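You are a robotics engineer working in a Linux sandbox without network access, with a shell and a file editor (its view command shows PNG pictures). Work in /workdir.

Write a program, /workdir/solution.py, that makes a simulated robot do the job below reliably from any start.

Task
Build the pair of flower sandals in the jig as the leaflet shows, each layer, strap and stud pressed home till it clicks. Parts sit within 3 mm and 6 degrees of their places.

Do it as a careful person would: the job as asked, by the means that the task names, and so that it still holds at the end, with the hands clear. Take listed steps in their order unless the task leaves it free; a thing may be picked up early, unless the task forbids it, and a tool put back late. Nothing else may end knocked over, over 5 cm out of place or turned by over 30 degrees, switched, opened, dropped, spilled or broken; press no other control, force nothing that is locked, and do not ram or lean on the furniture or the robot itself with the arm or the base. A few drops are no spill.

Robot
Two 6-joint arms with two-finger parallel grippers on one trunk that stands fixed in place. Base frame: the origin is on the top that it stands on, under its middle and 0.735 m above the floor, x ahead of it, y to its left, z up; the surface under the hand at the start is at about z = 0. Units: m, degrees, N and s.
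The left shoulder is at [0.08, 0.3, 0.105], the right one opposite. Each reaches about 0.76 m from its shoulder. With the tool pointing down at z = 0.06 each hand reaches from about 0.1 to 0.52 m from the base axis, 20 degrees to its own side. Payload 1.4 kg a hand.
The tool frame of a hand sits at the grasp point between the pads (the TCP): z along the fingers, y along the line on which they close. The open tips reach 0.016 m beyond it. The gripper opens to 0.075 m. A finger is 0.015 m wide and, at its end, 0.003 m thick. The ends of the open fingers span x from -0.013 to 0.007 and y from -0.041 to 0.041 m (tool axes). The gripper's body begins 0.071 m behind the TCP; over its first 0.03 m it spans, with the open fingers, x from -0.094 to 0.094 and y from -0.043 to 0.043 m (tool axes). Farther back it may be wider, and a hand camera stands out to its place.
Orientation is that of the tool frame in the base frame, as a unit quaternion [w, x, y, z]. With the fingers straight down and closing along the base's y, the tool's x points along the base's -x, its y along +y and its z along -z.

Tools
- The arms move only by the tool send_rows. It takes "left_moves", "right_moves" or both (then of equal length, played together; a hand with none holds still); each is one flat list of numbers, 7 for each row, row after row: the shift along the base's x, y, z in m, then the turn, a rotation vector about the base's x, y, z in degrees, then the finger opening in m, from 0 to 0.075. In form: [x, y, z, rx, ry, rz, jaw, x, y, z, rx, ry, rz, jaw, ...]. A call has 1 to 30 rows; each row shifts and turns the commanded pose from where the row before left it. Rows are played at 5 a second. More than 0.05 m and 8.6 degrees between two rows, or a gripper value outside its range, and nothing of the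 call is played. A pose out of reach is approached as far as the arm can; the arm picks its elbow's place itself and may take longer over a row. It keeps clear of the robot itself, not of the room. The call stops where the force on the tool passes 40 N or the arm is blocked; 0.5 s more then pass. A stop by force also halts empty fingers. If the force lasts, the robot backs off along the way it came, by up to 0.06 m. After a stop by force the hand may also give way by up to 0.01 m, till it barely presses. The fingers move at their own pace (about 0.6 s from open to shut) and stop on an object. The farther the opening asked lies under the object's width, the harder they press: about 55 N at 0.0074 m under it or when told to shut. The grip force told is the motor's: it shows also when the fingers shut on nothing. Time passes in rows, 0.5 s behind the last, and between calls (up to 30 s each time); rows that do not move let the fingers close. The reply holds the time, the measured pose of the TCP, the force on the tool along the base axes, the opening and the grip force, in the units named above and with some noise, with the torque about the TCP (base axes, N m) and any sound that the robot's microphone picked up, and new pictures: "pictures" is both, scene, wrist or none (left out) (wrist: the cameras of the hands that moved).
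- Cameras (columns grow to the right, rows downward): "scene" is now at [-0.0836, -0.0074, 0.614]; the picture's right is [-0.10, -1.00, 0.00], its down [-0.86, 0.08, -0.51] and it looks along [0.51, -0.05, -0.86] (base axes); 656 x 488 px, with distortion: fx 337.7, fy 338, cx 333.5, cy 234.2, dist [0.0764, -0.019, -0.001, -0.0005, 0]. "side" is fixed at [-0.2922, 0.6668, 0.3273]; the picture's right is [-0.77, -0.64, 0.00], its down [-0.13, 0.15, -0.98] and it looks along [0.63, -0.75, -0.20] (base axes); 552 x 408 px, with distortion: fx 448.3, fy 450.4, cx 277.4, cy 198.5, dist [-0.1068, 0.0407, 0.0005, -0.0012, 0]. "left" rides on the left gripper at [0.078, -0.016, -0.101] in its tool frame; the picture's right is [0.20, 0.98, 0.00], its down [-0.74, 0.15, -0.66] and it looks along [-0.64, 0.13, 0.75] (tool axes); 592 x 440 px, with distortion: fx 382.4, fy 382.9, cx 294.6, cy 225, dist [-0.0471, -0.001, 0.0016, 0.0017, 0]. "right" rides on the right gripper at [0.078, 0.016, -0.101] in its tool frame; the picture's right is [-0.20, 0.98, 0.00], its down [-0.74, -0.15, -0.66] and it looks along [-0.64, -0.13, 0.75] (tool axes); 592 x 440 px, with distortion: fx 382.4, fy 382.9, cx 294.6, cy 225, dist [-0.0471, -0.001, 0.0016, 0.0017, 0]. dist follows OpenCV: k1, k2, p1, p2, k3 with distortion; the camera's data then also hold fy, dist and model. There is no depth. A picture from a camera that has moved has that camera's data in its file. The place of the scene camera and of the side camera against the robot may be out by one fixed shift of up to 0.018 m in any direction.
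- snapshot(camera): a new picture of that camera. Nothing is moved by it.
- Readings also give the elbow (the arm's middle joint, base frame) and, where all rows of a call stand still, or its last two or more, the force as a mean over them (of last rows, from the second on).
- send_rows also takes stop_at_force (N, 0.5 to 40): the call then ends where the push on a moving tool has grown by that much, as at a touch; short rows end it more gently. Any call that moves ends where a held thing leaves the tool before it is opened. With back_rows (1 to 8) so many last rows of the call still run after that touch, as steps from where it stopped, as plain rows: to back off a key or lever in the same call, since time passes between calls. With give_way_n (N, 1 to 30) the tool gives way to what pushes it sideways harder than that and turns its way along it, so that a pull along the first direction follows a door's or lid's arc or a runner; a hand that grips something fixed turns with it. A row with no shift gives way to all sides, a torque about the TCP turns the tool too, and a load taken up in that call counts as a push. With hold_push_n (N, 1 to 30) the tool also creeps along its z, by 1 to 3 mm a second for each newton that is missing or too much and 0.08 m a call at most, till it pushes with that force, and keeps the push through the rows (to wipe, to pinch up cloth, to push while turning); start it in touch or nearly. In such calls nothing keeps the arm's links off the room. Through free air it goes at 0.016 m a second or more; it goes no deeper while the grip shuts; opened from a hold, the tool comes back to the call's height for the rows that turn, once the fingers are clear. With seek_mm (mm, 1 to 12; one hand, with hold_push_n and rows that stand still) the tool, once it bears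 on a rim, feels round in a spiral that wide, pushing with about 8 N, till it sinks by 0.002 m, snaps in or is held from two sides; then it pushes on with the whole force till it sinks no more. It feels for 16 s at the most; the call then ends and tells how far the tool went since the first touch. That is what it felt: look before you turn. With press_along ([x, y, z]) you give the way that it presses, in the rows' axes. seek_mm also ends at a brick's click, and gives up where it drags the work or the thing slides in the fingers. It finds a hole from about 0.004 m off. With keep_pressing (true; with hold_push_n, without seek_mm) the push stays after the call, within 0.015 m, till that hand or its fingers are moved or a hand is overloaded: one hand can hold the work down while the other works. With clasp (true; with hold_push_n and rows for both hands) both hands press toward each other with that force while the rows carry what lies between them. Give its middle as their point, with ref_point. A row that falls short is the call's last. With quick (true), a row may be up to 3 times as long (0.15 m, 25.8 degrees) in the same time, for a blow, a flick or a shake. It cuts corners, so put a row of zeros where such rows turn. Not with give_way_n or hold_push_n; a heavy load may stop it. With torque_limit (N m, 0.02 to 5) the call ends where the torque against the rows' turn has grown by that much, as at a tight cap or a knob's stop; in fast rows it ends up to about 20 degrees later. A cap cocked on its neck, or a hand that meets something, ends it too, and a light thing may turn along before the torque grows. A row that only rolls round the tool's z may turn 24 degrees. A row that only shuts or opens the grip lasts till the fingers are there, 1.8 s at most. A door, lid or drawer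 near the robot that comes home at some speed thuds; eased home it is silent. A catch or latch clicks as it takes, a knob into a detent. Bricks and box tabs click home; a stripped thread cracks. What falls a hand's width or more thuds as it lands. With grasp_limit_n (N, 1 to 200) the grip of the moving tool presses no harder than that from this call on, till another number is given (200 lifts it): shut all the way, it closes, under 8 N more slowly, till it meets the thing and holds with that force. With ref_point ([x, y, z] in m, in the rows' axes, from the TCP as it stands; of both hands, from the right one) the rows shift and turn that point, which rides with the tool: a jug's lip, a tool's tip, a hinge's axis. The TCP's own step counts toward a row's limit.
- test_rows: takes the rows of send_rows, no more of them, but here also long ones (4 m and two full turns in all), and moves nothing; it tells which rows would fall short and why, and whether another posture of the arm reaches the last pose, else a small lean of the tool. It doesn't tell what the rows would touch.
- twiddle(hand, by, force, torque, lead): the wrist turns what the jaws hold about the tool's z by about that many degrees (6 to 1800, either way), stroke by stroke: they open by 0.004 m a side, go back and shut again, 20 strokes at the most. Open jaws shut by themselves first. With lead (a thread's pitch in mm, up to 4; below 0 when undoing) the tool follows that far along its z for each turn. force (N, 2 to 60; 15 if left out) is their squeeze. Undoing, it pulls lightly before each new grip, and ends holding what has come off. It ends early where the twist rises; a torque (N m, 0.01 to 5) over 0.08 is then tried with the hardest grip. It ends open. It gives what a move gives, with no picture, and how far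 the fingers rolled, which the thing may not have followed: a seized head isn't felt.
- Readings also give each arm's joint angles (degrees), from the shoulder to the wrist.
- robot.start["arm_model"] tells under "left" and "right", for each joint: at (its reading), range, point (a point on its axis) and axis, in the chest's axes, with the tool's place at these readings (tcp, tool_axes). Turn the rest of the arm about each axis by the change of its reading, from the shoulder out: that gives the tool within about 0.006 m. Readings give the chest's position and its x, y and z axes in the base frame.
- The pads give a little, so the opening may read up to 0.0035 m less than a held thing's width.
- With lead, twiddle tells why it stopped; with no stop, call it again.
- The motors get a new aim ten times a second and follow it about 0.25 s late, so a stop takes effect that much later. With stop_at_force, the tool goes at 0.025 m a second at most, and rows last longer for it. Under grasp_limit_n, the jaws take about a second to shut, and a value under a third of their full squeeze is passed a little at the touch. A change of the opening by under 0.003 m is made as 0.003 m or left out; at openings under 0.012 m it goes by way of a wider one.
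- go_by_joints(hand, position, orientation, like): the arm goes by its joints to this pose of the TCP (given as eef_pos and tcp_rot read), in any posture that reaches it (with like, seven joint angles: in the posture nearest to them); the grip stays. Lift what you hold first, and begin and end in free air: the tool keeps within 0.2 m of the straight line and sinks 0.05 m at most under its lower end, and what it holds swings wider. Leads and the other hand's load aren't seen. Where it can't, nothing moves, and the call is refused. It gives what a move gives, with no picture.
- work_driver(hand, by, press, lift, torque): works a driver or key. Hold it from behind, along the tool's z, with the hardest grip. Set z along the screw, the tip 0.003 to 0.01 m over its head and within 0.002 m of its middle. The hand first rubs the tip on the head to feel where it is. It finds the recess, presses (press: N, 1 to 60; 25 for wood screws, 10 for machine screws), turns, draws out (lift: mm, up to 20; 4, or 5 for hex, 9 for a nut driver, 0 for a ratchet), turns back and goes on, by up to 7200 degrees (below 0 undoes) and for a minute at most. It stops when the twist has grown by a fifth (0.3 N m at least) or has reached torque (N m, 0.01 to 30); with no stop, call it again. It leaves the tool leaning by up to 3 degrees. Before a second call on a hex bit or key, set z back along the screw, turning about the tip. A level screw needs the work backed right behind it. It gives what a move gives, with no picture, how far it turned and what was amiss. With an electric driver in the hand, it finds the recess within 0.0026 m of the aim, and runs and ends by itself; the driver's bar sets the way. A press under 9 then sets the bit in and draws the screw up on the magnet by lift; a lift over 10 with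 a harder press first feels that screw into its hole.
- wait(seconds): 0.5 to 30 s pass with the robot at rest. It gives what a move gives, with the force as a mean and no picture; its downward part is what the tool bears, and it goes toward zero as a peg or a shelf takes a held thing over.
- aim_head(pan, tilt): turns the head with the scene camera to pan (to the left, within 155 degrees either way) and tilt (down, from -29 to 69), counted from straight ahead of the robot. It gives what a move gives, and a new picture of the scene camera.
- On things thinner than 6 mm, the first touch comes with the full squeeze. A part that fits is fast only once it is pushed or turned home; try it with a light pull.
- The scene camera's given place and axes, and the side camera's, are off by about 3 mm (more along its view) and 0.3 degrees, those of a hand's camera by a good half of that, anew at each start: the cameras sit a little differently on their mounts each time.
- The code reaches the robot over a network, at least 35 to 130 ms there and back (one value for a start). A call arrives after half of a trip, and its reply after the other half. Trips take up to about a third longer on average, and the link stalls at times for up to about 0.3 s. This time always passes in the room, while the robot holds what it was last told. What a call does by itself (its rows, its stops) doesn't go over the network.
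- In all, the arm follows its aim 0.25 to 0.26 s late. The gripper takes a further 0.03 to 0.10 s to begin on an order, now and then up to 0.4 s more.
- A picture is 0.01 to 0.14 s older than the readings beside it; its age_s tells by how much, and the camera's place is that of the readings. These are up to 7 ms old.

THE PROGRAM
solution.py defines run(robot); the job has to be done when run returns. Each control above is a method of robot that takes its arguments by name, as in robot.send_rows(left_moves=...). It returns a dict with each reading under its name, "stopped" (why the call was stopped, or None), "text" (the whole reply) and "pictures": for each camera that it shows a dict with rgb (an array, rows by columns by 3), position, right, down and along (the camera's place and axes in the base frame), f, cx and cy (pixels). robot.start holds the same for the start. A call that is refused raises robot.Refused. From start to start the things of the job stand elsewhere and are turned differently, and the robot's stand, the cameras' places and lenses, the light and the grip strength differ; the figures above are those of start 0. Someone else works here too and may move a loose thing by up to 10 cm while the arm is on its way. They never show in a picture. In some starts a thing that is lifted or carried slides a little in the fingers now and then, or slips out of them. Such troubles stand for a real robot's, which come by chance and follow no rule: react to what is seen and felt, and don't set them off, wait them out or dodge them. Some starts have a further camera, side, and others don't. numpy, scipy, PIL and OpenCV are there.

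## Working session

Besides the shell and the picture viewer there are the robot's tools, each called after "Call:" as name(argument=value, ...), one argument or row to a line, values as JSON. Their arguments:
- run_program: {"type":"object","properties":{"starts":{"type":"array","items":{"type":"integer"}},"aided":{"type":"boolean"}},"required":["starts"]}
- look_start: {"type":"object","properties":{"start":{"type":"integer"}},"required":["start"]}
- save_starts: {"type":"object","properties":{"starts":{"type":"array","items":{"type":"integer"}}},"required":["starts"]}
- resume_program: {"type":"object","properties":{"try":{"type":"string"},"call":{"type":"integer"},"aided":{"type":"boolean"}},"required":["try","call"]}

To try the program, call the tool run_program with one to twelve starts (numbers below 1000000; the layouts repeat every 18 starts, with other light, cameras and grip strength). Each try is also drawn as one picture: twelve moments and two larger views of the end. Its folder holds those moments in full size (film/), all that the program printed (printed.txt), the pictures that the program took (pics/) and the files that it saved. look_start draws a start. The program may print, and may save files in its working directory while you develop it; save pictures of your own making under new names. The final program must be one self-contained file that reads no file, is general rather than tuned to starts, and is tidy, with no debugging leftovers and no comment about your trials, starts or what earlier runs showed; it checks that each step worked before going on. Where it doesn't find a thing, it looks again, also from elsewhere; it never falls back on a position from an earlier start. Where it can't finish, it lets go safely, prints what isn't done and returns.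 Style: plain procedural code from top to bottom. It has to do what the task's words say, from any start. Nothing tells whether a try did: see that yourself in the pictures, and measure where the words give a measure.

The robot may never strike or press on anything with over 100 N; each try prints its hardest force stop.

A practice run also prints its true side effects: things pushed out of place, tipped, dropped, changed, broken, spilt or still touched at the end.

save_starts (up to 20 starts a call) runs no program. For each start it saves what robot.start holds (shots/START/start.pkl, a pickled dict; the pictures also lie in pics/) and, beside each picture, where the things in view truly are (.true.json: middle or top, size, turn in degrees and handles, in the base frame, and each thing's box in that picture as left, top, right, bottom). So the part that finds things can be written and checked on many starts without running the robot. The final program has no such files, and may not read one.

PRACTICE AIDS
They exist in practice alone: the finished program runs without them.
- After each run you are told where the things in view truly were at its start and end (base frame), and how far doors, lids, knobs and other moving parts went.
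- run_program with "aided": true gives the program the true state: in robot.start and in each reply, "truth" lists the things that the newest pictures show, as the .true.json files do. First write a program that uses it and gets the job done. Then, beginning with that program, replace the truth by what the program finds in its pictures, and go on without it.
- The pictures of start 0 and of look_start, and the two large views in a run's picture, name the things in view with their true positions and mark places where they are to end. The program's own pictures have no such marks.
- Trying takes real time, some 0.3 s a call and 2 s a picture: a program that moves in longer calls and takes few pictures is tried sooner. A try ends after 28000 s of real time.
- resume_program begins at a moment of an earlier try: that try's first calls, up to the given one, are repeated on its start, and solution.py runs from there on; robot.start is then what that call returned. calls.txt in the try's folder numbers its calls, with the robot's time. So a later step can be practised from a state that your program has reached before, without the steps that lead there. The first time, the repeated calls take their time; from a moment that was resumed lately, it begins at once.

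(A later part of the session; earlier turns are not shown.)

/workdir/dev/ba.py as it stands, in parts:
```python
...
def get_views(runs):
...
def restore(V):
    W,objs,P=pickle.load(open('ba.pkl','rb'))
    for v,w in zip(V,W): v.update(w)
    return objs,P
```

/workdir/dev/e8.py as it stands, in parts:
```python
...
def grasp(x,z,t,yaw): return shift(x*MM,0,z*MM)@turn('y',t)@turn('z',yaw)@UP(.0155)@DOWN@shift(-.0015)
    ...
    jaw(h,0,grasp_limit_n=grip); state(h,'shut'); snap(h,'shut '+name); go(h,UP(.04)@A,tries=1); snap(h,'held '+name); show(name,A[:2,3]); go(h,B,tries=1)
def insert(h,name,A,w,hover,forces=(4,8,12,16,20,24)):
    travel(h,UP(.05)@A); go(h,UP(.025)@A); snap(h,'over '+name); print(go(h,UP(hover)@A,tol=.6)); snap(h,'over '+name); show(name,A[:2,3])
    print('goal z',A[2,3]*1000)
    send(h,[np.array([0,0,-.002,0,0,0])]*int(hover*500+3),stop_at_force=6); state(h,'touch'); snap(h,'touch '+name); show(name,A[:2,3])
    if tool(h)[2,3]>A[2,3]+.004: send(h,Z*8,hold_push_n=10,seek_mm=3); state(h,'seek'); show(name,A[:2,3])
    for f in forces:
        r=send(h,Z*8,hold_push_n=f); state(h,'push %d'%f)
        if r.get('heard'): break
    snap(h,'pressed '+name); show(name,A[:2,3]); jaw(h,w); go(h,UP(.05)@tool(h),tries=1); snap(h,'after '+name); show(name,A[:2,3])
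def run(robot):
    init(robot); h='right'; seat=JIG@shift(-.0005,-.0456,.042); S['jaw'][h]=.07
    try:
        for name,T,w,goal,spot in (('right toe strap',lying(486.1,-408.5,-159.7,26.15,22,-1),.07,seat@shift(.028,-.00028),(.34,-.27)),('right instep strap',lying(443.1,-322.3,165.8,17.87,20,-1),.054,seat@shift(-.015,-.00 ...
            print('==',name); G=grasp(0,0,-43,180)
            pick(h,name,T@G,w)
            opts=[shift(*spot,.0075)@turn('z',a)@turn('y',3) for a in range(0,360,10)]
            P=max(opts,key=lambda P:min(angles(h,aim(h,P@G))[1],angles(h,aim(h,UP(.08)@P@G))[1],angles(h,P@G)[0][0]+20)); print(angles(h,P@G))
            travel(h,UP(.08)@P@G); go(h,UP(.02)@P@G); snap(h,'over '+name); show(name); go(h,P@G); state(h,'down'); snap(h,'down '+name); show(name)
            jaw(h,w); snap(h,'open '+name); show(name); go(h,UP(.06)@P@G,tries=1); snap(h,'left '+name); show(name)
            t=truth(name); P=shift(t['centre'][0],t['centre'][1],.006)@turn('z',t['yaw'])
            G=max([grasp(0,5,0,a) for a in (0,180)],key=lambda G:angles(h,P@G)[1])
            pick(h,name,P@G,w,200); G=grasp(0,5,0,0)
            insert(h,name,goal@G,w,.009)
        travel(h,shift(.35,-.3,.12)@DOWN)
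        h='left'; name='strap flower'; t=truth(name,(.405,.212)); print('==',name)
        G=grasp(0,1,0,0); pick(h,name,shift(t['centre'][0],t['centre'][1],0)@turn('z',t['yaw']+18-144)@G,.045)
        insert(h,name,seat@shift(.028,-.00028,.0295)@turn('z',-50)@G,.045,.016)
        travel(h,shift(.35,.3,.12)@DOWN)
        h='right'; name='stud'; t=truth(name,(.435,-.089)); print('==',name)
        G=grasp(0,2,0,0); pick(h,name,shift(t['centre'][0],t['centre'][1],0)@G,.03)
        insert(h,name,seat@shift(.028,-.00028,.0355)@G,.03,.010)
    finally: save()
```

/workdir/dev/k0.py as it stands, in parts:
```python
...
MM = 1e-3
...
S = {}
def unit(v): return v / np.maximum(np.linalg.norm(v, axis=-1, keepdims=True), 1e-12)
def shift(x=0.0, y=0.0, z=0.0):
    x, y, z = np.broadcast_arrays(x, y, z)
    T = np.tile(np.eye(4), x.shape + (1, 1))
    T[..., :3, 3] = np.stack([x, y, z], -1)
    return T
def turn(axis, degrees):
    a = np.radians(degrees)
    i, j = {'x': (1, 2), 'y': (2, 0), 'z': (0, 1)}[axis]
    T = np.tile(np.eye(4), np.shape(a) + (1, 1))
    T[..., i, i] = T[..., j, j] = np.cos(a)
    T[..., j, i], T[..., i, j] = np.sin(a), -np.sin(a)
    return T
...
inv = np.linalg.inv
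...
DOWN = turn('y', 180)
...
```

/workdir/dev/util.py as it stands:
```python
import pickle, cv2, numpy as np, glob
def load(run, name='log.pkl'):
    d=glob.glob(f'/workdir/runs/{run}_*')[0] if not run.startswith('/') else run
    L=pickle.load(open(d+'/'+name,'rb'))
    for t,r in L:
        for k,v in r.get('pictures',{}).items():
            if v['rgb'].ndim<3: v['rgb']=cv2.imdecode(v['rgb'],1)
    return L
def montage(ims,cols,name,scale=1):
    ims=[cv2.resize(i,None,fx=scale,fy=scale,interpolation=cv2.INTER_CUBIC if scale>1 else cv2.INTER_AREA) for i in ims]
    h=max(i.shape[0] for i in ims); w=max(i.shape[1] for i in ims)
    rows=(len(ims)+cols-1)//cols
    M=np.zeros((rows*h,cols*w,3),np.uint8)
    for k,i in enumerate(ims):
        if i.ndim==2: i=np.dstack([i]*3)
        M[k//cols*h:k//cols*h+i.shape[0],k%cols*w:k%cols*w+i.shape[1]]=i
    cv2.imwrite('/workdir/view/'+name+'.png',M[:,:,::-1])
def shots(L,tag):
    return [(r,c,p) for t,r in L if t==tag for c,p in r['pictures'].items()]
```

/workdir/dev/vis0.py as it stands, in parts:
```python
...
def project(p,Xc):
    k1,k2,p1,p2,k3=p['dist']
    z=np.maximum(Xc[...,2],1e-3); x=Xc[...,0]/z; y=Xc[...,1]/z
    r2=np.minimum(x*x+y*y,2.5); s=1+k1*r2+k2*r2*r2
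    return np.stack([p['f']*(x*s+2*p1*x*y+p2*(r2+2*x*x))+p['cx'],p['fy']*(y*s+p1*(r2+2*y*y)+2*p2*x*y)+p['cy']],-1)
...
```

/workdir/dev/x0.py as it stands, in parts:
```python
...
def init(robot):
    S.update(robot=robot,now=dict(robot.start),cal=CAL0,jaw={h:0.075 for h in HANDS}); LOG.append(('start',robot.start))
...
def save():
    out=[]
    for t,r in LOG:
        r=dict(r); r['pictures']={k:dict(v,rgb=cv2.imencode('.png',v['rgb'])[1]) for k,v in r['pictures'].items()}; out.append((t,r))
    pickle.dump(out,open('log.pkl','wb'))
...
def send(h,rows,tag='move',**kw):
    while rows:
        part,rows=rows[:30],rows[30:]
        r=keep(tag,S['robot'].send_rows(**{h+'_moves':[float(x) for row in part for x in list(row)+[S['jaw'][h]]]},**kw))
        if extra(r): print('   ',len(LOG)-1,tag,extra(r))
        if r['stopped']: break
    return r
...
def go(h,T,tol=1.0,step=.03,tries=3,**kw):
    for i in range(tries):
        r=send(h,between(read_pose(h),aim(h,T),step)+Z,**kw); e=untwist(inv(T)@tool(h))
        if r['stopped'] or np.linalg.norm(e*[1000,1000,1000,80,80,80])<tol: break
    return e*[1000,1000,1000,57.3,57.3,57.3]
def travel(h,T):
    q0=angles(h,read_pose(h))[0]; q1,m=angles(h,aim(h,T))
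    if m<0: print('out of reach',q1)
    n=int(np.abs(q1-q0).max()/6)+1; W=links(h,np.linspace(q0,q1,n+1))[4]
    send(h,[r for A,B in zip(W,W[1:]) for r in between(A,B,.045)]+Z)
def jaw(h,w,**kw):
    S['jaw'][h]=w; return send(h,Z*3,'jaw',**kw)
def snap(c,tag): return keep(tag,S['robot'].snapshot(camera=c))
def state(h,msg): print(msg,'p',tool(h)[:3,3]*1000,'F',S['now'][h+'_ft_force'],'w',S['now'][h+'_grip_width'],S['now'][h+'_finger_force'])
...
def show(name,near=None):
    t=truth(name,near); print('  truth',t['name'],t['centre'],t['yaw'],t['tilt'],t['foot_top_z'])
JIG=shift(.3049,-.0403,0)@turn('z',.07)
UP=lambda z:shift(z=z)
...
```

```bash
cd /workdir; cut -c1-260 runs/009_start0/printed.txt | head -70
```

```text
== right toe strap
[ 0.3  0.6 -0.6  0.1  0.1 -0.1]
shut p [ 475.2 -410.1   22.3] F [-1.2, 1.5, 0.7] w 0.0543 32.8
  truth right toe strap [0.469, -0.413, 0.05] 121.0 91 [0.031, 0.068]
(array([ 38.7,   6.9, 141.1,  31. ,  40. , -91.7]), np.float64(26.309483489670797))
  truth right toe strap [0.34, -0.271, 0.045] 128.0 4 [0.02, 0.07]
down p [ 333.4 -261.8   19.7] F [-1.6, 4.6, 17.0] w 0.0542 32.6
  truth right toe strap [0.34, -0.269, 0.027] 128.0 4 [0.002, 0.052]
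  truth right toe strap [0.341, -0.269, 0.024] 126.0 0 [0.0, 0.048]
  truth right toe strap [0.341, -0.269, 0.024] 126.0 0 [0.0, 0.048]
[-0.4  0.4 -0.5 -0.2  0.   0.1]
shut p [ 341.7 -270.2   26.6] F [0.9, 0.2, 0.6] w 0.0519 54.7
  truth right toe strap [0.342, -0.269, 0.062] 126.0 0 [0.039, 0.086]
[-0.3  0.2  0.1 -0.1 -0.  -0. ]
  truth right toe strap [0.334, -0.086, 0.066] 180.0 2 [0.041, 0.09]
goal z 62.5
    45 move ["stopped in row 3 (right hand): the force on the tool changed by as much as was asked; the commanded pose now lies on the row's line, as far along as the tool got"]
touch p [334.  -86.5  71.8] F [-0.7, -0.7, -0.1] w 0.0507 48.0
  truth right toe strap [0.333, -0.086, 0.066] 180.0 2 [0.041, 0.09]
    47 move ['the right tool went since the first touch: [-0.0019, 0.0009, -0.0048]']
seek p [331.8 -84.   65.7] F [-1.7, -2.9, 9.0] w 0.0506 48.2
  truth right toe strap [0.331, -0.085, 0.061] 179.0 2 [0.036, 0.086]
push 4 p [331.9 -84.2  66.6] F [-2.3, -2.9, 4.0] w 0.0506 48.3
push 8 p [331.9 -84.3  65.9] F [0.7, -1.6, 9.8] w 0.0506 47.9
push 12 p [331.7 -84.4  65.5] F [1.9, 0.4, 13.1] w 0.0506 48.2
push 16 p [331.4 -84.3  64.7] F [1.8, 0.1, 17.9] w 0.0506 47.6
push 20 p [331.2 -84.   64.1] F [2.7, -2.5, 19.7] w 0.0506 48.0
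push 24 p [330.8 -84.4  63.3] F [2.7, -1.4, 24.8] w 0.0506 47.8
  truth right toe strap [0.331, -0.085, 0.06] 180.0 1 [0.036, 0.085]
  truth right toe strap [0.332, -0.086, 0.061] 178.0 0 [0.037, 0.085]
== right instep strap
[ 0.7  0.4 -0.3 -0.  -0.2 -0.1]
shut p [ 433.5 -317.6   20.7] F [0.9, 0.4, 1.1] w 0.0378 33.2
  truth right instep strap [0.425, -0.316, 0.049] 73.0 89 [0.031, 0.067]
(array([ 38.7,   6.9, 141.1,  31. ,  40. , -91.7]), np.float64(26.309483489670797))
  truth right instep strap [0.339, -0.27, 0.045] 129.0 3 [0.022, 0.069]
down p [ 333.2 -261.6   20. ] F [-7.6, -0.7, 20.8] w 0.0377 32.9
  truth right instep strap [0.34, -0.269, 0.028] 130.0 3 [0.004, 0.052]
  truth right instep strap [0.334, -0.27, 0.023] 133.0 0 [0.0, 0.046]
  truth right instep strap [0.334, -0.27, 0.023] 133.0 0 [0.0, 0.046]
[ 0.4  0.2 -0.1  0.1  0.3  0.3]
shut p [ 335.  -270.7   26.6] F [-0.5, -0.1, 0.9] w 0.0364 54.9
  truth right instep strap [0.336, -0.27, 0.062] 133.0 0 [0.039, 0.084]
[ 0.4  0.2  0.4 -0.1  0.1 -0.1]
  truth right instep strap [0.291, -0.089, 0.067] -180.0 0 [0.045, 0.09]
goal z 62.5
    107 move ["stopped in row 4 (right hand): the force on the tool changed by as much as was asked; the commanded pose now lies on the row's line, as far along as the tool got"]
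touch p [291.  -88.9  68.6] F [-1.3, -1.6, -0.4] w 0.0364 54.7
  truth right instep strap [0.291, -0.089, 0.065] -180.0 0 [0.042, 0.088]
    109 move ['the right tool went since the first touch: [0.0002, 0.0003, 0.0001]']
seek p [292.2 -89.2  67.8] F [0.5, 1.5, 7.9] w 0.0364 55.0
  truth right instep strap [0.291, -0.088, 0.065] -178.0 2 [0.042, 0.088]
push 4 p [292.9 -88.6  67.9] F [-0.7, -0.9, 6.1] w 0.0367 55.3
push 8 p [293.  -88.5  67.7] F [0.2, -0.4, 8.5] w 0.0365 56.2
push 12 p [292.7 -88.6  67.3] F [0.4, 1.7, 13.5] w 0.0365 55.1
push 16 p [292.2 -88.4  66.7] F [0.5, 0.5, 18.1] w 0.0363 54.7
push 20 p [291.8 -88.6  66.5] F [0.9, 0.8, 21.9] w 0.0364 54.7
push 24 p [290.6 -89.6  65.3] F [1.2, 0.3, 24.4] w 0.0363 54.4
  truth right instep strap [0.291, -0.088, 0.065] -179.0 1 [0.042, 0.088]
  truth right instep strap [0.289, -0.088, 0.059] 179.0 0 [0.036, 0.082]
== strap flower
[ 0.3 -0.6  0.1  0.2 -0.5  0.1]
shut p [405.7 211.   16.3] F [2.1, 0.2, 3.8] w 0.0289 33.4
  truth strap flower [0.405, 0.212, 0.039] 99.0 1 [0.035, 0.042]
out of reach [-52.2  61.5  13.8 106.6   3.4  -3.7]
    133 move ['left hand out of reach, approached as far as the arm can: row 4 (row 4: joint 4 at its end (1 is at the shoulder); short by 0.028 m and 2.0 degrees)']
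    134 move ['left hand out of reach, approached as far as the arm can: row 1 (row 1: joint 4 at its end (1 is at the shoulder); short by 0.019 m and 1.0 degrees)']
    135 move ['left hand out of reach, approached as far as the arm can: row 1 (row 1: joint 4 at its end (1 is at the shoulder); short by 0.021 m and 1.0 degrees)']
    136 move ['left hand out of reach, approached as far as the arm can: row 1 (row 1: joint 4 at its end (1 is at the shoulder); short by 0.02 m and 1.0 degrees)']
    138 move ['left hand out of reach, approached as far as the arm can: row 1 (row 1: joint 4 at its end (1 is at the shoulder); short by 0.025 m and 1.0 degrees)']
```

```bash
cd /workdir/dev; python3 - <<'E'
s=open('e8.py').read()
s=s.replace("grasp(0,0,-43,180)","grasp(0,1,-41,180)").replace("range(0,360,10)","range(80,111,10)").replace("(.34,-.27)","(.36,-.25)").replace("for a in (0,180)]","for a in (0,)]")
s=s.replace("forces=(4,8,12,16,20,24)","forces=(8,14,20,24,28)").replace("JIG@shift(-.0005,-.0456,.042)","JIG@shift(-.0015,-.0456,.042)@turn('z',-1.5)")
s=s[:s.index("        travel(h,shift(.35,-.3,.12)@DOWN)")]+"    finally: save()\n"
open('e9.py','w').write(s)
E
cat k0.py x0.py e9.py > ../solution.py
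```

```text
(no output)
```

Call:
resume_program(
  try="006_start0",
  call=125,
  aided=true,
)

```text
start 0: the program ran to its end; ended at 306 s after 115 calls; force stops 1, the hardest at 47 N; side effects: none; picture: runs/010_start0/film.png
truly, at the start (base frame, m): left tread sole middle [0.18, 0.13, 0.007], turned -180.0 degrees; heel cushion middle [0.146, -0.003, 0.007], turned -145.0 degrees; strap flower middle [0.577, 0.236, 0.003], turned 67.0 degrees; right tread sole middle [0.204, -0.21, 0.007], turned -7.0 degrees; heel cushion middle [0.357, 0.096, 0.007], turned 61.0 degrees; strap flower middle [0.405, 0.212, 0.003], turned 99.0 degrees; left midsole middle [0.465, 0.13, 0.009], turned 0.0 degrees; left footbed middle [0.235, 0.268, 0.016], turned -19.0 degrees; left toe strap middle [0.373, 0.307, 0.011], turned 91.0 degrees; left instep strap middle [0.518, 0.215, 0.011], turned -86.0 degrees; flower stud middle [0.45, 0.035, 0.006], turned -87.0 degrees; right midsole middle [0.43, -0.213, 0.009], turned 5.0 degrees; right footbed middle [0.234, -0.342, 0.016], turned -11.0 degrees; right toe strap middle [0.468, -0.413, 0.011], turned 120.0 degrees; right instep strap middle [0.426, -0.317, 0.011], turned 80.0 degrees; flower stud middle [0.435, -0.089, 0.006], turned 95.0 degrees
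truly, at the end (base frame, m): left tread sole middle [0.18, 0.13, 0.007], turned -180.0 degrees; heel cushion middle [0.259, -0.09, 0.037], turned -177.0 degrees; strap flower middle [0.577, 0.236, 0.003], turned 67.0 degrees; right tread sole middle [0.308, -0.094, 0.026], turned -4.0 degrees; heel cushion middle [0.357, 0.096, 0.007], turned 61.0 degrees; strap flower middle [0.405, 0.212, 0.003], turned 99.0 degrees; left midsole middle [0.465, 0.13, 0.009], turned 0.0 degrees; left footbed middle [0.235, 0.268, 0.016], turned -19.0 degrees; left toe strap middle [0.373, 0.307, 0.011], turned 91.0 degrees; left instep strap middle [0.518, 0.215, 0.011], turned -86.0 degrees; flower stud middle [0.45, 0.035, 0.006], turned -87.0 degrees; right midsole middle [0.308, -0.094, 0.035], turned -4.0 degrees; right footbed middle [0.307, -0.093, 0.043], turned -5.0 degrees; right toe strap middle [0.331, -0.101, 0.06], turned -2.0 degrees; right instep strap middle [0.29, -0.095, 0.064], turned -4.0 degrees; flower stud middle [0.435, -0.089, 0.006], turned 95.0 degrees
002, -0.0001]']
seek p [333.3 -88.9  66.8] F [-0.8, -1.5, 8.7] w 0.0164 55.4
  truth right toe strap [0.333, -0.073, 0.054] 44.0 96 [0.035, 0.073]
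push 8 p [332.5 -88.4  66.8] F [-0.4, 0.6, 9.1] w 0.0164 54.6
push 14 p [332.5 -88.6  65.9] F [0.8, -0.6, 14.5] w 0.0164 54.9
push 20 p [331.5 -89.1  65. ] F [0.1, -0.7, 20.6] w 0.0164 55.1
push 24 p [330.2 -89.7  64.1] F [0.4, -0.9, 25.0] w 0.0164 55.4
push 28 p [329.  -90.5  61.7] F [1.8, -1.0, 27.6] w 0.0164 54.9
  truth right toe strap [0.33, -0.074, 0.054] 47.0 97 [0.035, 0.073]
  truth right toe strap [0.327, -0.099, 0.06] -16.0 91 [0.04, 0.08]
== right instep strap
[-0.1  0.6 -0.1 -0.1 -0.1 -0. ]
shut p [ 432.1 -317.2   20.4] F [0.6, -0.1, 0.3] w 0.0378 32.7
  truth right instep strap [0.425, -0.316, 0.049] 80.0 91 [0.032, 0.067]
(array([-14.2,  35.7,  98.6,  69.4, -30.6,  49.2]), np.float64(18.558295275549526))
  truth right instep strap [0.36, -0.248, 0.047] -72.0 3 [0.023, 0.071]
down p [ 364.  -259.9   19.4] F [-2.4, -0.4, 0.8] w 0.0378 33.1
  truth right instep strap [0.36, -0.248, 0.026] -72.0 4 [0.003, 0.05]
  truth right instep strap [0.364, -0.248, 0.023] -73.0 0 [0.0, 0.046]
  truth right instep strap [0.364, -0.248, 0.023] -73.0 0 [0.0, 0.046]
[ 0.  -0.3  0.5  0.2 -0.2 -0.3]
shut p [ 364.3 -249.4   25.8] F [-0.6, -0.6, -0.4] w 0.0365 55.0
  truth right instep strap [0.365, -0.248, 0.062] -73.0 0 [0.04, 0.085]
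[-0.3  0.1  0.   0.1  0.   0.2]
  truth right instep strap [0.289, -0.088, 0.069] -1.0 0 [0.046, 0.092]
goal z 62.5
    104 move ["stopped in row 2 (right hand): the force on the tool changed by as much as was asked; the commanded pose now lies on the row's line, as far along as the tool got"]
touch p [289.9 -88.6  71.8] F [-0.6, -0.3, 1.4] w 0.0364 54.7
  truth right instep strap [0.289, -0.088, 0.069] -1.0 0 [0.046, 0.092]
    106 move ['the right tool went since the first touch: [0.0011, -0.0007, -0.0044]']
seek p [291.3 -90.2  66. ] F [-1.8, -1.0, 8.7] w 0.0367 55.0
  truth right instep strap [0.29, -0.089, 0.064] -4.0 3 [0.04, 0.088]
push 8 p [290.9 -90.4  65.8] F [-1.8, -0.4, 9.9] w 0.0367 54.9
push 14 p [290.8 -91.   64.7] F [-0.3, 1.2, 17.3] w 0.0367 55.5
push 20 p [290.1 -90.9  64.1] F [0.7, -0.7, 22.3] w 0.0367 55.2
push 24 p [289.6 -91.3  63.6] F [0.4, -0.5, 24.1] w 0.0367 54.4
push 28 p [288.1 -92.1  61.3] F [0.5, -0.4, 28.4] w 0.0365 54.9
  truth right instep strap [0.288, -0.09, 0.063] -5.0 3 [0.04, 0.087]
  truth right instep strap [0.29, -0.095, 0.064] -4.0 4 [0.04, 0.088]
```

```bash
cd /workdir; cut -c1-200 runs/010_start0/printed.txt | head -32
```

```text
== right toe strap
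[-0.  -0.1  0.8  0.1 -0.1 -0.2]
shut p [ 475.1 -411.4   21.4] F [-1.4, -0.9, 1.4] w 0.0543 32.7
  truth right toe strap [0.468, -0.413, 0.051] 114.0 91 [0.032, 0.069]
(array([-14.2,  35.7,  98.6,  69.4, -30.6,  49.2]), np.float64(18.558295275549526))
  truth right toe strap [0.359, -0.247, 0.047] -72.0 4 [0.021, 0.072]
down p [ 363.9 -257.2   25.2] F [-3.7, -4.9, 33.8] w 0.0543 33.1
  truth right toe strap [0.363, -0.246, 0.042] -72.0 2 [0.017, 0.066]
    23 jaw ['stopped in row 1 (right hand): the force on the tool passed its limit at 47 N (the readings are from after the stop); the commanded pose is now the measured one']
  truth right toe strap [0.365, -0.257, 0.011] 26.0 91 [-0.007, 0.03]
  truth right toe strap [0.365, -0.257, 0.011] 24.0 91 [-0.007, 0.03]
[-0.3 -0.1  0.1  0.  -0.1  0.3]
shut p [ 366.5 -256.5   25.9] F [-0.2, 0.1, 2.0] w 0.0164 54.9
  truth right toe strap [0.359, -0.242, 0.05] 55.0 94 [0.031, 0.068]
[-0.3  0.5 -0.5  0.1 -0.2 -0.3]
  truth right toe strap [0.333, -0.072, 0.058] 29.0 94 [0.039, 0.076]
goal z 62.5
    48 move ["stopped in row 5 (right hand): the force on the tool changed by as much as was asked; the commanded pose now lies on the row's line, as far along as the tool got"]
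touch p [333.  -87.5  68.3] F [-1.7, -1.6, -0.9] w 0.0164 54.3
  truth right toe strap [0.333, -0.073, 0.054] 29.0 94 [0.036, 0.073]
    50 move ['the right tool went since the first touch: [-0.0002, -0.0002, -0.0001]']
seek p [333.3 -88.9  66.8] F [-0.8, -1.5, 8.7] w 0.0164 55.4
  truth right toe strap [0.333, -0.073, 0.054] 44.0 96 [0.035, 0.073]
push 8 p [332.5 -88.4  66.8] F [-0.4, 0.6, 9.1] w 0.0164 54.6
push 14 p [332.5 -88.6  65.9] F [0.8, -0.6, 14.5] w 0.0164 54.9
push 20 p [331.5 -89.1  65. ] F [0.1, -0.7, 20.6] w 0.0164 55.1
push 24 p [330.2 -89.7  64.1] F [0.4, -0.9, 25.0] w 0.0164 55.4
push 28 p [329.  -90.5  61.7] F [1.8, -1.0, 27.6] w 0.0164 54.9
  truth right toe strap [0.33, -0.074, 0.054] 47.0 97 [0.035, 0.073]
  truth right toe strap [0.327, -0.099, 0.06] -16.0 91 [0.04, 0.08]
== right instep strap
[-0.1  0.6 -0.1 -0.1 -0.1 -0. ]
```

```bash
cd /workdir/dev; ls -t ../view | head -40; python3 - <<'E'
from util import *
import collections
for run in ('003','004'):
    L=load(run); print(collections.Counter(t for t,r in L if r['pictures']))
L=load('009')
ims=[cv2.resize(p['rgb'][40:300,150:440],None,fx=2,fy=2,interpolation=cv2.INTER_CUBIC) for t,r in L if t.startswith(('after','pressed')) and 'flower' not in t for c,p in r['pictures'].items()]
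montage(ims,3,'a',1)
E
```

```text
b.png
a.png
fright.png
fleft.png
all2.png
all1.png
all0.png
s0.png
Counter({'strap flower': 8, 'left footbed': 8, 'left tread sole': 8, 'heel cushion': 8, 'right instep strap': 8, 'right midsole': 8, 'right tread sole': 8, 'left toe strap': 7, 'right toe strap': 7, 'right footbed': 7, 'left midsole': 5, 'jig': 5, 'left instep strap': 4, 'flower stud': 3, 'start': 1})
Counter({'jig': 56, 'small': 30, 'finger': 12, 'start': 1})
```

View /workdir/view/a.png

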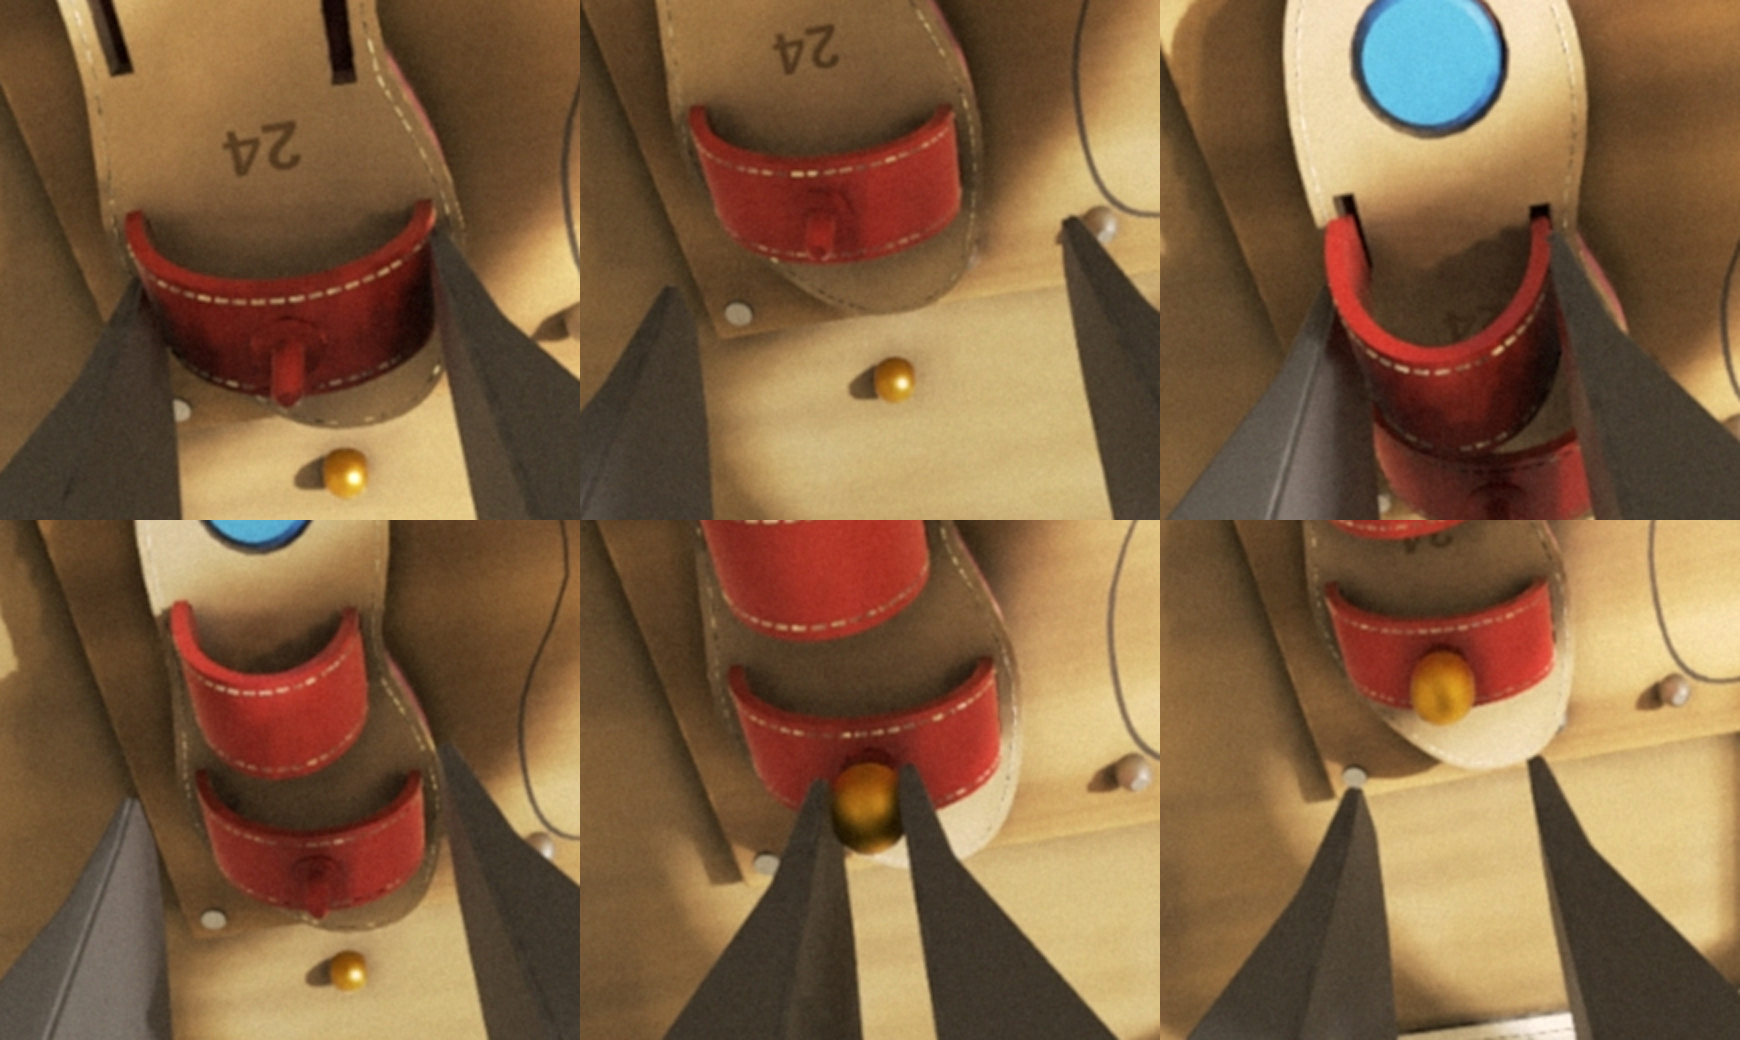

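```bash
cd /workdir/dev; cat > lf.py <<'E'
from ba import *
V,_=get_views(['003','004']); objs,P=restore(V)
# leaflet plane in the base frame
foot=np.array([.3049+.240,-.0403,0]); up=unit(np.array([1,0,2.])); right=np.array([0,-1.,0])
res=.0004; a=np.arange(-.21,.21,res); b=np.arange(.31,0,-res)
G=foot+a[None,:,None]*right+b[:,None,None]*up
best=np.zeros(G.shape[:2]); out=np.zeros(G.shape[:2]+(3,),np.uint8); sc=[]
for v in V:
    X=app(inv(v['T']),G[::8,::8].reshape(-1,3)); u=project(v['p'],X); q=np.clip(u.round().astype(int),0,[591,439])
    ok=(X[:,2]>.05)&(v['mask'][q[:,1],q[:,0]]>3); sc.append((ok/np.maximum(X[:,2],.05)**2*np.abs(unit(X)@(v['T'][:3,:3].T@np.cross(up,right)))).mean())
ims=[]
for i in np.argsort(sc)[::-1][:4]:
    v=V[i]; X=app(inv(v['T']),G.reshape(-1,3)); u=project(v['p'],X).reshape(G.shape[:2]+(2,)).astype(np.float32)
    ims.append(cv2.remap(v['p']['rgb'],u[...,0],u[...,1],cv2.INTER_CUBIC))
montage(ims,2,'b',0.9)
E
python3 lf.py
```

```text
(no output)
```

View /workdir/view/b.png

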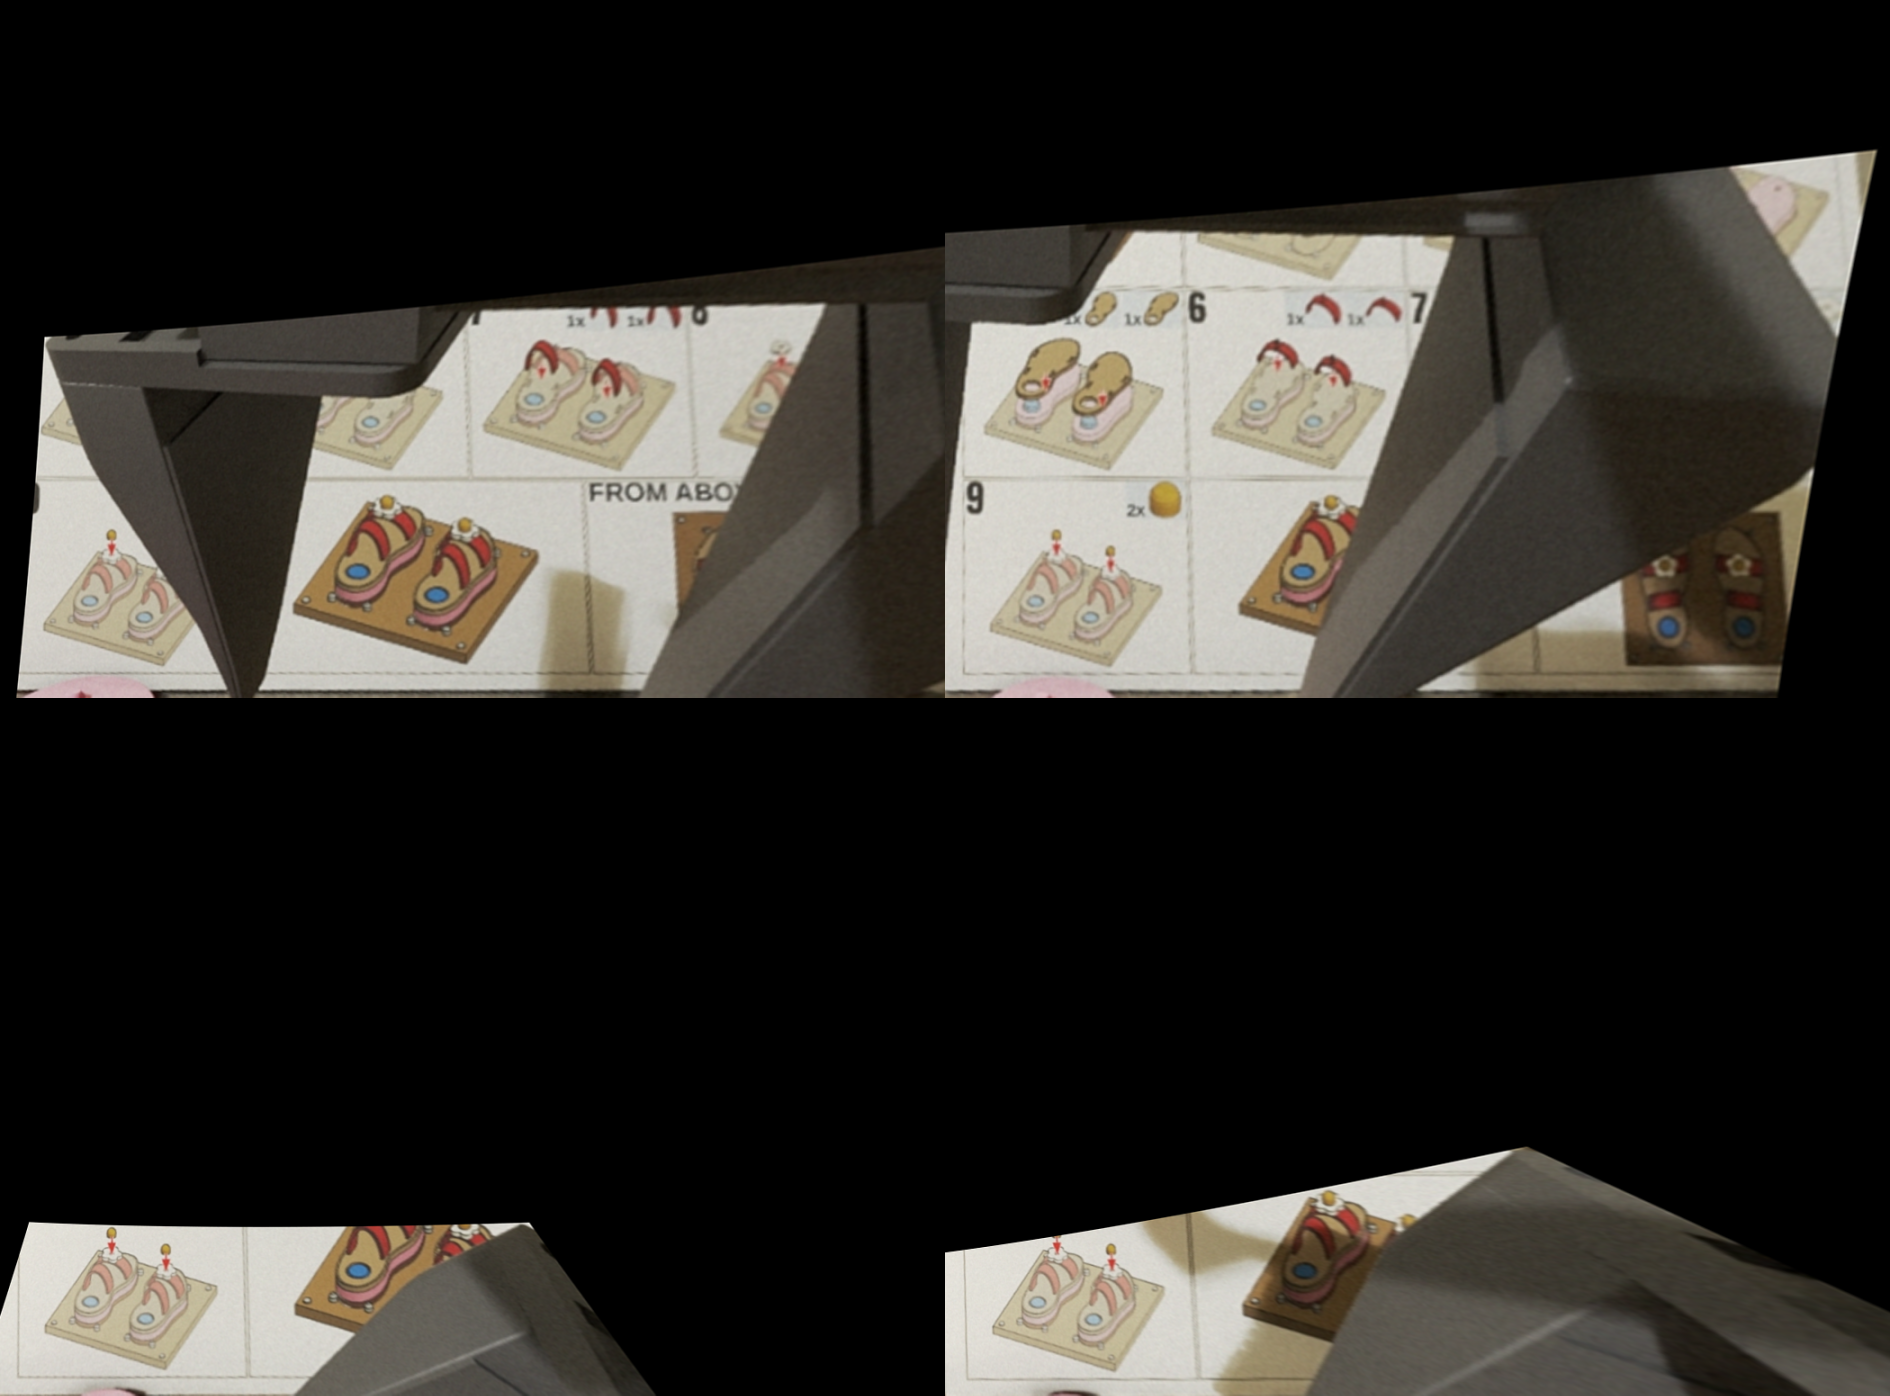

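```bash
cd /workdir/dev; tail -2 ../runs/009_start0/calls.txt; cat > e10.py <<'E'
def grasp(x,z,t,yaw): return shift(x*MM,0,z*MM)@turn('y',t)@turn('z',yaw)@UP(.0155)@DOWN@shift(-.0015)
def run(robot):
    init(robot); h='right'; seat=JIG@shift(-.0005,-.0456,.042); S['jaw'][h]=.03
    try:
        snap(h,'x'); 
        for name,goal,top,w in (('right instep strap',seat@shift(-.015,-.0025),40,.054),('right toe strap',seat@shift(.027,0),49.5,.07)):
            print('==',name); jaw(h,0); A=goal@grasp(0,top,0,0); go(h,UP(.012)@A)
            send(h,[np.array([0,0,-.002,0,0,0])]*8,stop_at_force=6); state(h,'touch'); show(name)
            for f in (8,14,20,25,30):
                r=send(h,Z*8,hold_push_n=f); state(h,'push %d'%f); show(name)
                if r.get('heard'): break
            else:
                for i in range(4):
                    r=send(h,[np.array([0,0,-.002,0,0,0])]*3+Z); state(h,'down'); show(name)
                    if r.get('heard') or r['stopped']: break
            go(h,UP(.012)@A); snap(h,'after'); show(name)
            jaw(h,w); A=goal@grasp(0,5,0,0); go(h,A); jaw(h,0,grasp_limit_n=15); go(h,UP(.005)@A,tries=1); state(h,'pull'); snap(h,'pull'); show(name); show('right footbed'); go(h,A); jaw(h,w); go(h,UP(.055)@A)
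    finally: save()
E
cat k0.py x0.py e10.py > ../solution.py
```

```text
311 408.4 s send_rows
312 408.5 s snapshot
```

Call:
resume_program(
  try="009_start0",
  call=311,
  aided=true,
)

```text
start 0: the program ran to its end; ended at 479 s after 48 calls; force stops 3, the hardest at 51 N; side effects: none; picture: runs/011_start0/film.png
truly, at the start (base frame, m): left tread sole middle [0.18, 0.13, 0.007], turned -180.0 degrees; heel cushion middle [0.146, -0.003, 0.007], turned -145.0 degrees; strap flower middle [0.577, 0.236, 0.003], turned 67.0 degrees; right tread sole middle [0.204, -0.21, 0.007], turned -7.0 degrees; heel cushion middle [0.357, 0.096, 0.007], turned 61.0 degrees; strap flower middle [0.405, 0.212, 0.003], turned 99.0 degrees; left midsole middle [0.465, 0.13, 0.009], turned 0.0 degrees; left footbed middle [0.235, 0.268, 0.016], turned -19.0 degrees; left toe strap middle [0.373, 0.307, 0.011], turned 91.0 degrees; left instep strap middle [0.518, 0.215, 0.011], turned -86.0 degrees; flower stud middle [0.45, 0.035, 0.006], turned -87.0 degrees; right midsole middle [0.43, -0.213, 0.009], turned 5.0 degrees; right footbed middle [0.234, -0.342, 0.016], turned -11.0 degrees; right toe strap middle [0.468, -0.413, 0.011], turned 120.0 degrees; right instep strap middle [0.426, -0.317, 0.011], turned 80.0 degrees; flower stud middle [0.435, -0.089, 0.006], turned 95.0 degrees
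truly, at the end (base frame, m): left tread sole middle [0.18, 0.13, 0.007], turned -180.0 degrees; heel cushion middle [0.257, -0.086, 0.036], turned -172.0 degrees; strap flower middle [0.577, 0.236, 0.003], turned 67.0 degrees; right tread sole middle [0.305, -0.086, 0.021], turned 1.0 degrees; heel cushion middle [0.357, 0.096, 0.007], turned 61.0 degrees; strap flower middle [0.396, 0.087, 0.003], turned 90.0 degrees; left midsole middle [0.467, 0.136, 0.009], turned -4.0 degrees; left footbed middle [0.235, 0.268, 0.016], turned -19.0 degrees; left toe strap middle [0.373, 0.307, 0.011], turned 91.0 degrees; left instep strap middle [0.518, 0.215, 0.011], turned -86.0 degrees; flower stud middle [0.45, 0.035, 0.006], turned -87.0 degrees; right midsole middle [0.305, -0.086, 0.031], turned 0.0 degrees; right footbed middle [0.305, -0.085, 0.039], turned -1.0 degrees; right toe strap middle [0.333, -0.085, 0.061], turned -180.0 degrees; right instep strap middle [0.26, -0.181, 0.017], turned 73.0 degrees; flower stud middle [0.316, -0.191, 0.007], turned -5.0 degrees
107 [-0.009, 0.042]
push 14 p [291.  -87.   56.4] F [2.8, 0.7, 16.4] w 0.0 42.1
  truth right instep strap [0.26, -0.181, 0.017] 73.0 107 [-0.009, 0.042]
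push 20 p [291.  -87.2  55.9] F [1.5, -1.4, 23.2] w 0.0 42.8
  truth right instep strap [0.26, -0.181, 0.017] 73.0 107 [-0.009, 0.042]
push 25 p [289.4 -88.3  54.3] F [1.9, -1.0, 25.2] w 0.0 42.2
  truth right instep strap [0.26, -0.181, 0.017] 73.0 107 [-0.009, 0.042]
push 30 p [289.  -88.6  50.9] F [2.0, -1.9, 28.7] w 0.0 42.4
  truth right instep strap [0.26, -0.181, 0.017] 73.0 107 [-0.009, 0.042]
    11 move ['stopped in row 4 (right hand): the force on the tool passed its limit at 42 N (the readings are from after the stop); the commanded pose is now the measured one']
down p [288.1 -90.1  56.2] F [0.0, -1.9, 16.5] w 0.0 0.0
  truth right instep strap [0.26, -0.181, 0.017] 73.0 107 [-0.009, 0.042]
  truth right instep strap [0.26, -0.181, 0.017] 73.0 107 [-0.009, 0.042]
pull p [290.6 -88.1  67.3] F [0.3, 0.3, -1.4] w 0.0 42.5
  truth right instep strap [0.26, -0.181, 0.017] 73.0 107 [-0.009, 0.042]
  truth right footbed [0.306, -0.086, 0.039] -1.0 0 [0.035, 0.042]
== right toe strap
touch p [332.  -85.3 103.1] F [-1.7, -1.1, -1.1] w 0.0 0.0
  truth right toe strap [0.333, -0.086, 0.061] 179.0 0 [0.037, 0.085]
push 8 p [331.2 -85.5  99.8] F [2.2, 1.1, 9.5] w 0.0 0.0
  truth right toe strap [0.332, -0.086, 0.061] 179.0 2 [0.037, 0.085]
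push 14 p [330.  -84.8  98.5] F [2.3, 1.2, 16.0] w 0.0 0.0
  truth right toe strap [0.332, -0.086, 0.06] 179.0 3 [0.036, 0.085]
push 20 p [329.9 -84.9  97.9] F [3.0, 0.5, 20.1] w 0.0 0.1
  truth right toe strap [0.332, -0.086, 0.06] 179.0 3 [0.036, 0.085]
push 25 p [329.9 -85.5  95. ] F [1.4, -1.4, 23.8] w 0.0 0.1
  truth right toe strap [0.332, -0.086, 0.059] 179.0 1 [0.035, 0.083]
push 30 p [329.  -85.4  91. ] F [2.3, -3.1, 29.0] w 0.0 0.0
  truth right toe strap [0.332, -0.085, 0.059] 179.0 1 [0.035, 0.083]
    35 move ['stopped in row 4 (right hand): the force on the tool passed its limit at 40 N (the readings are from after the stop); the commanded pose is now the measured one']
down p [329.4 -84.5  97.5] F [1.5, -1.8, 16.0] w 0.0 0.1
  truth right toe strap [0.331, -0.085, 0.06] 179.0 2 [0.035, 0.084]
  truth right toe strap [0.332, -0.085, 0.06] 179.0 0 [0.036, 0.084]
pull p [333.5 -84.8  67.5] F [-1.0, -1.2, -0.8] w 0.0525 14.3
  truth right toe strap [0.333, -0.085, 0.065] 180.0 0 [0.041, 0.089]
  truth right footbed [0.305, -0.085, 0.039] 0.0 0 [0.035, 0.042]
```

```bash
cd /workdir; ls runs; cut -c1-220 runs/011_start0/printed.txt | head -12; cat runs/011_start0/calls.txt | tail -3
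```

```text
002_start0
003_start0
004_start0
005_start0
006_start0
007_start0
008_start0
009_start0
010_start0
011_start0
== right instep strap
touch p [291.2 -88.9  93.4] F [-0.3, 0.7, 0.5] w 0.0 42.5
  truth right instep strap [0.26, -0.181, 0.017] 73.0 107 [-0.009, 0.042]
push 8 p [292.2 -87.8  67.1] F [-2.7, -2.7, -1.1] w 0.0 42.8
  truth right instep strap [0.26, -0.181, 0.017] 73.0 107 [-0.009, 0.042]
push 14 p [291.  -87.   56.4] F [2.8, 0.7, 16.4] w 0.0 42.1
  truth right instep strap [0.26, -0.181, 0.017] 73.0 107 [-0.009, 0.042]
push 20 p [291.  -87.2  55.9] F [1.5, -1.4, 23.2] w 0.0 42.8
  truth right instep strap [0.26, -0.181, 0.017] 73.0 107 [-0.009, 0.042]
push 25 p [289.4 -88.3  54.3] F [1.9, -1.0, 25.2] w 0.0 42.2
  truth right instep strap [0.26, -0.181, 0.017] 73.0 107 [-0.009, 0.042]
push 30 p [289.  -88.6  50.9] F [2.0, -1.9, 28.7] w 0.0 42.4
357 475.9 s send_rows
358 477.3 s send_rows
359 478.7 s send_rows
```

```bash
cd /workdir/dev; sed -i 's/range(80,111,10)/(-70,)/; s/(.36,-.25)/(.34,-.27)/g; s/forces=(8,14,20,24,28)/forces=(8,14,20,24)/' e9.py; cat k0.py x0.py e9.py > ../solution.py; python3 - <<'E'
from util import *
L=load('011'); montage([p['rgb'] for t,r in L for c,p in r['pictures'].items()][:3],3,'a',0.8)
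E
```

```text
(no output)
```

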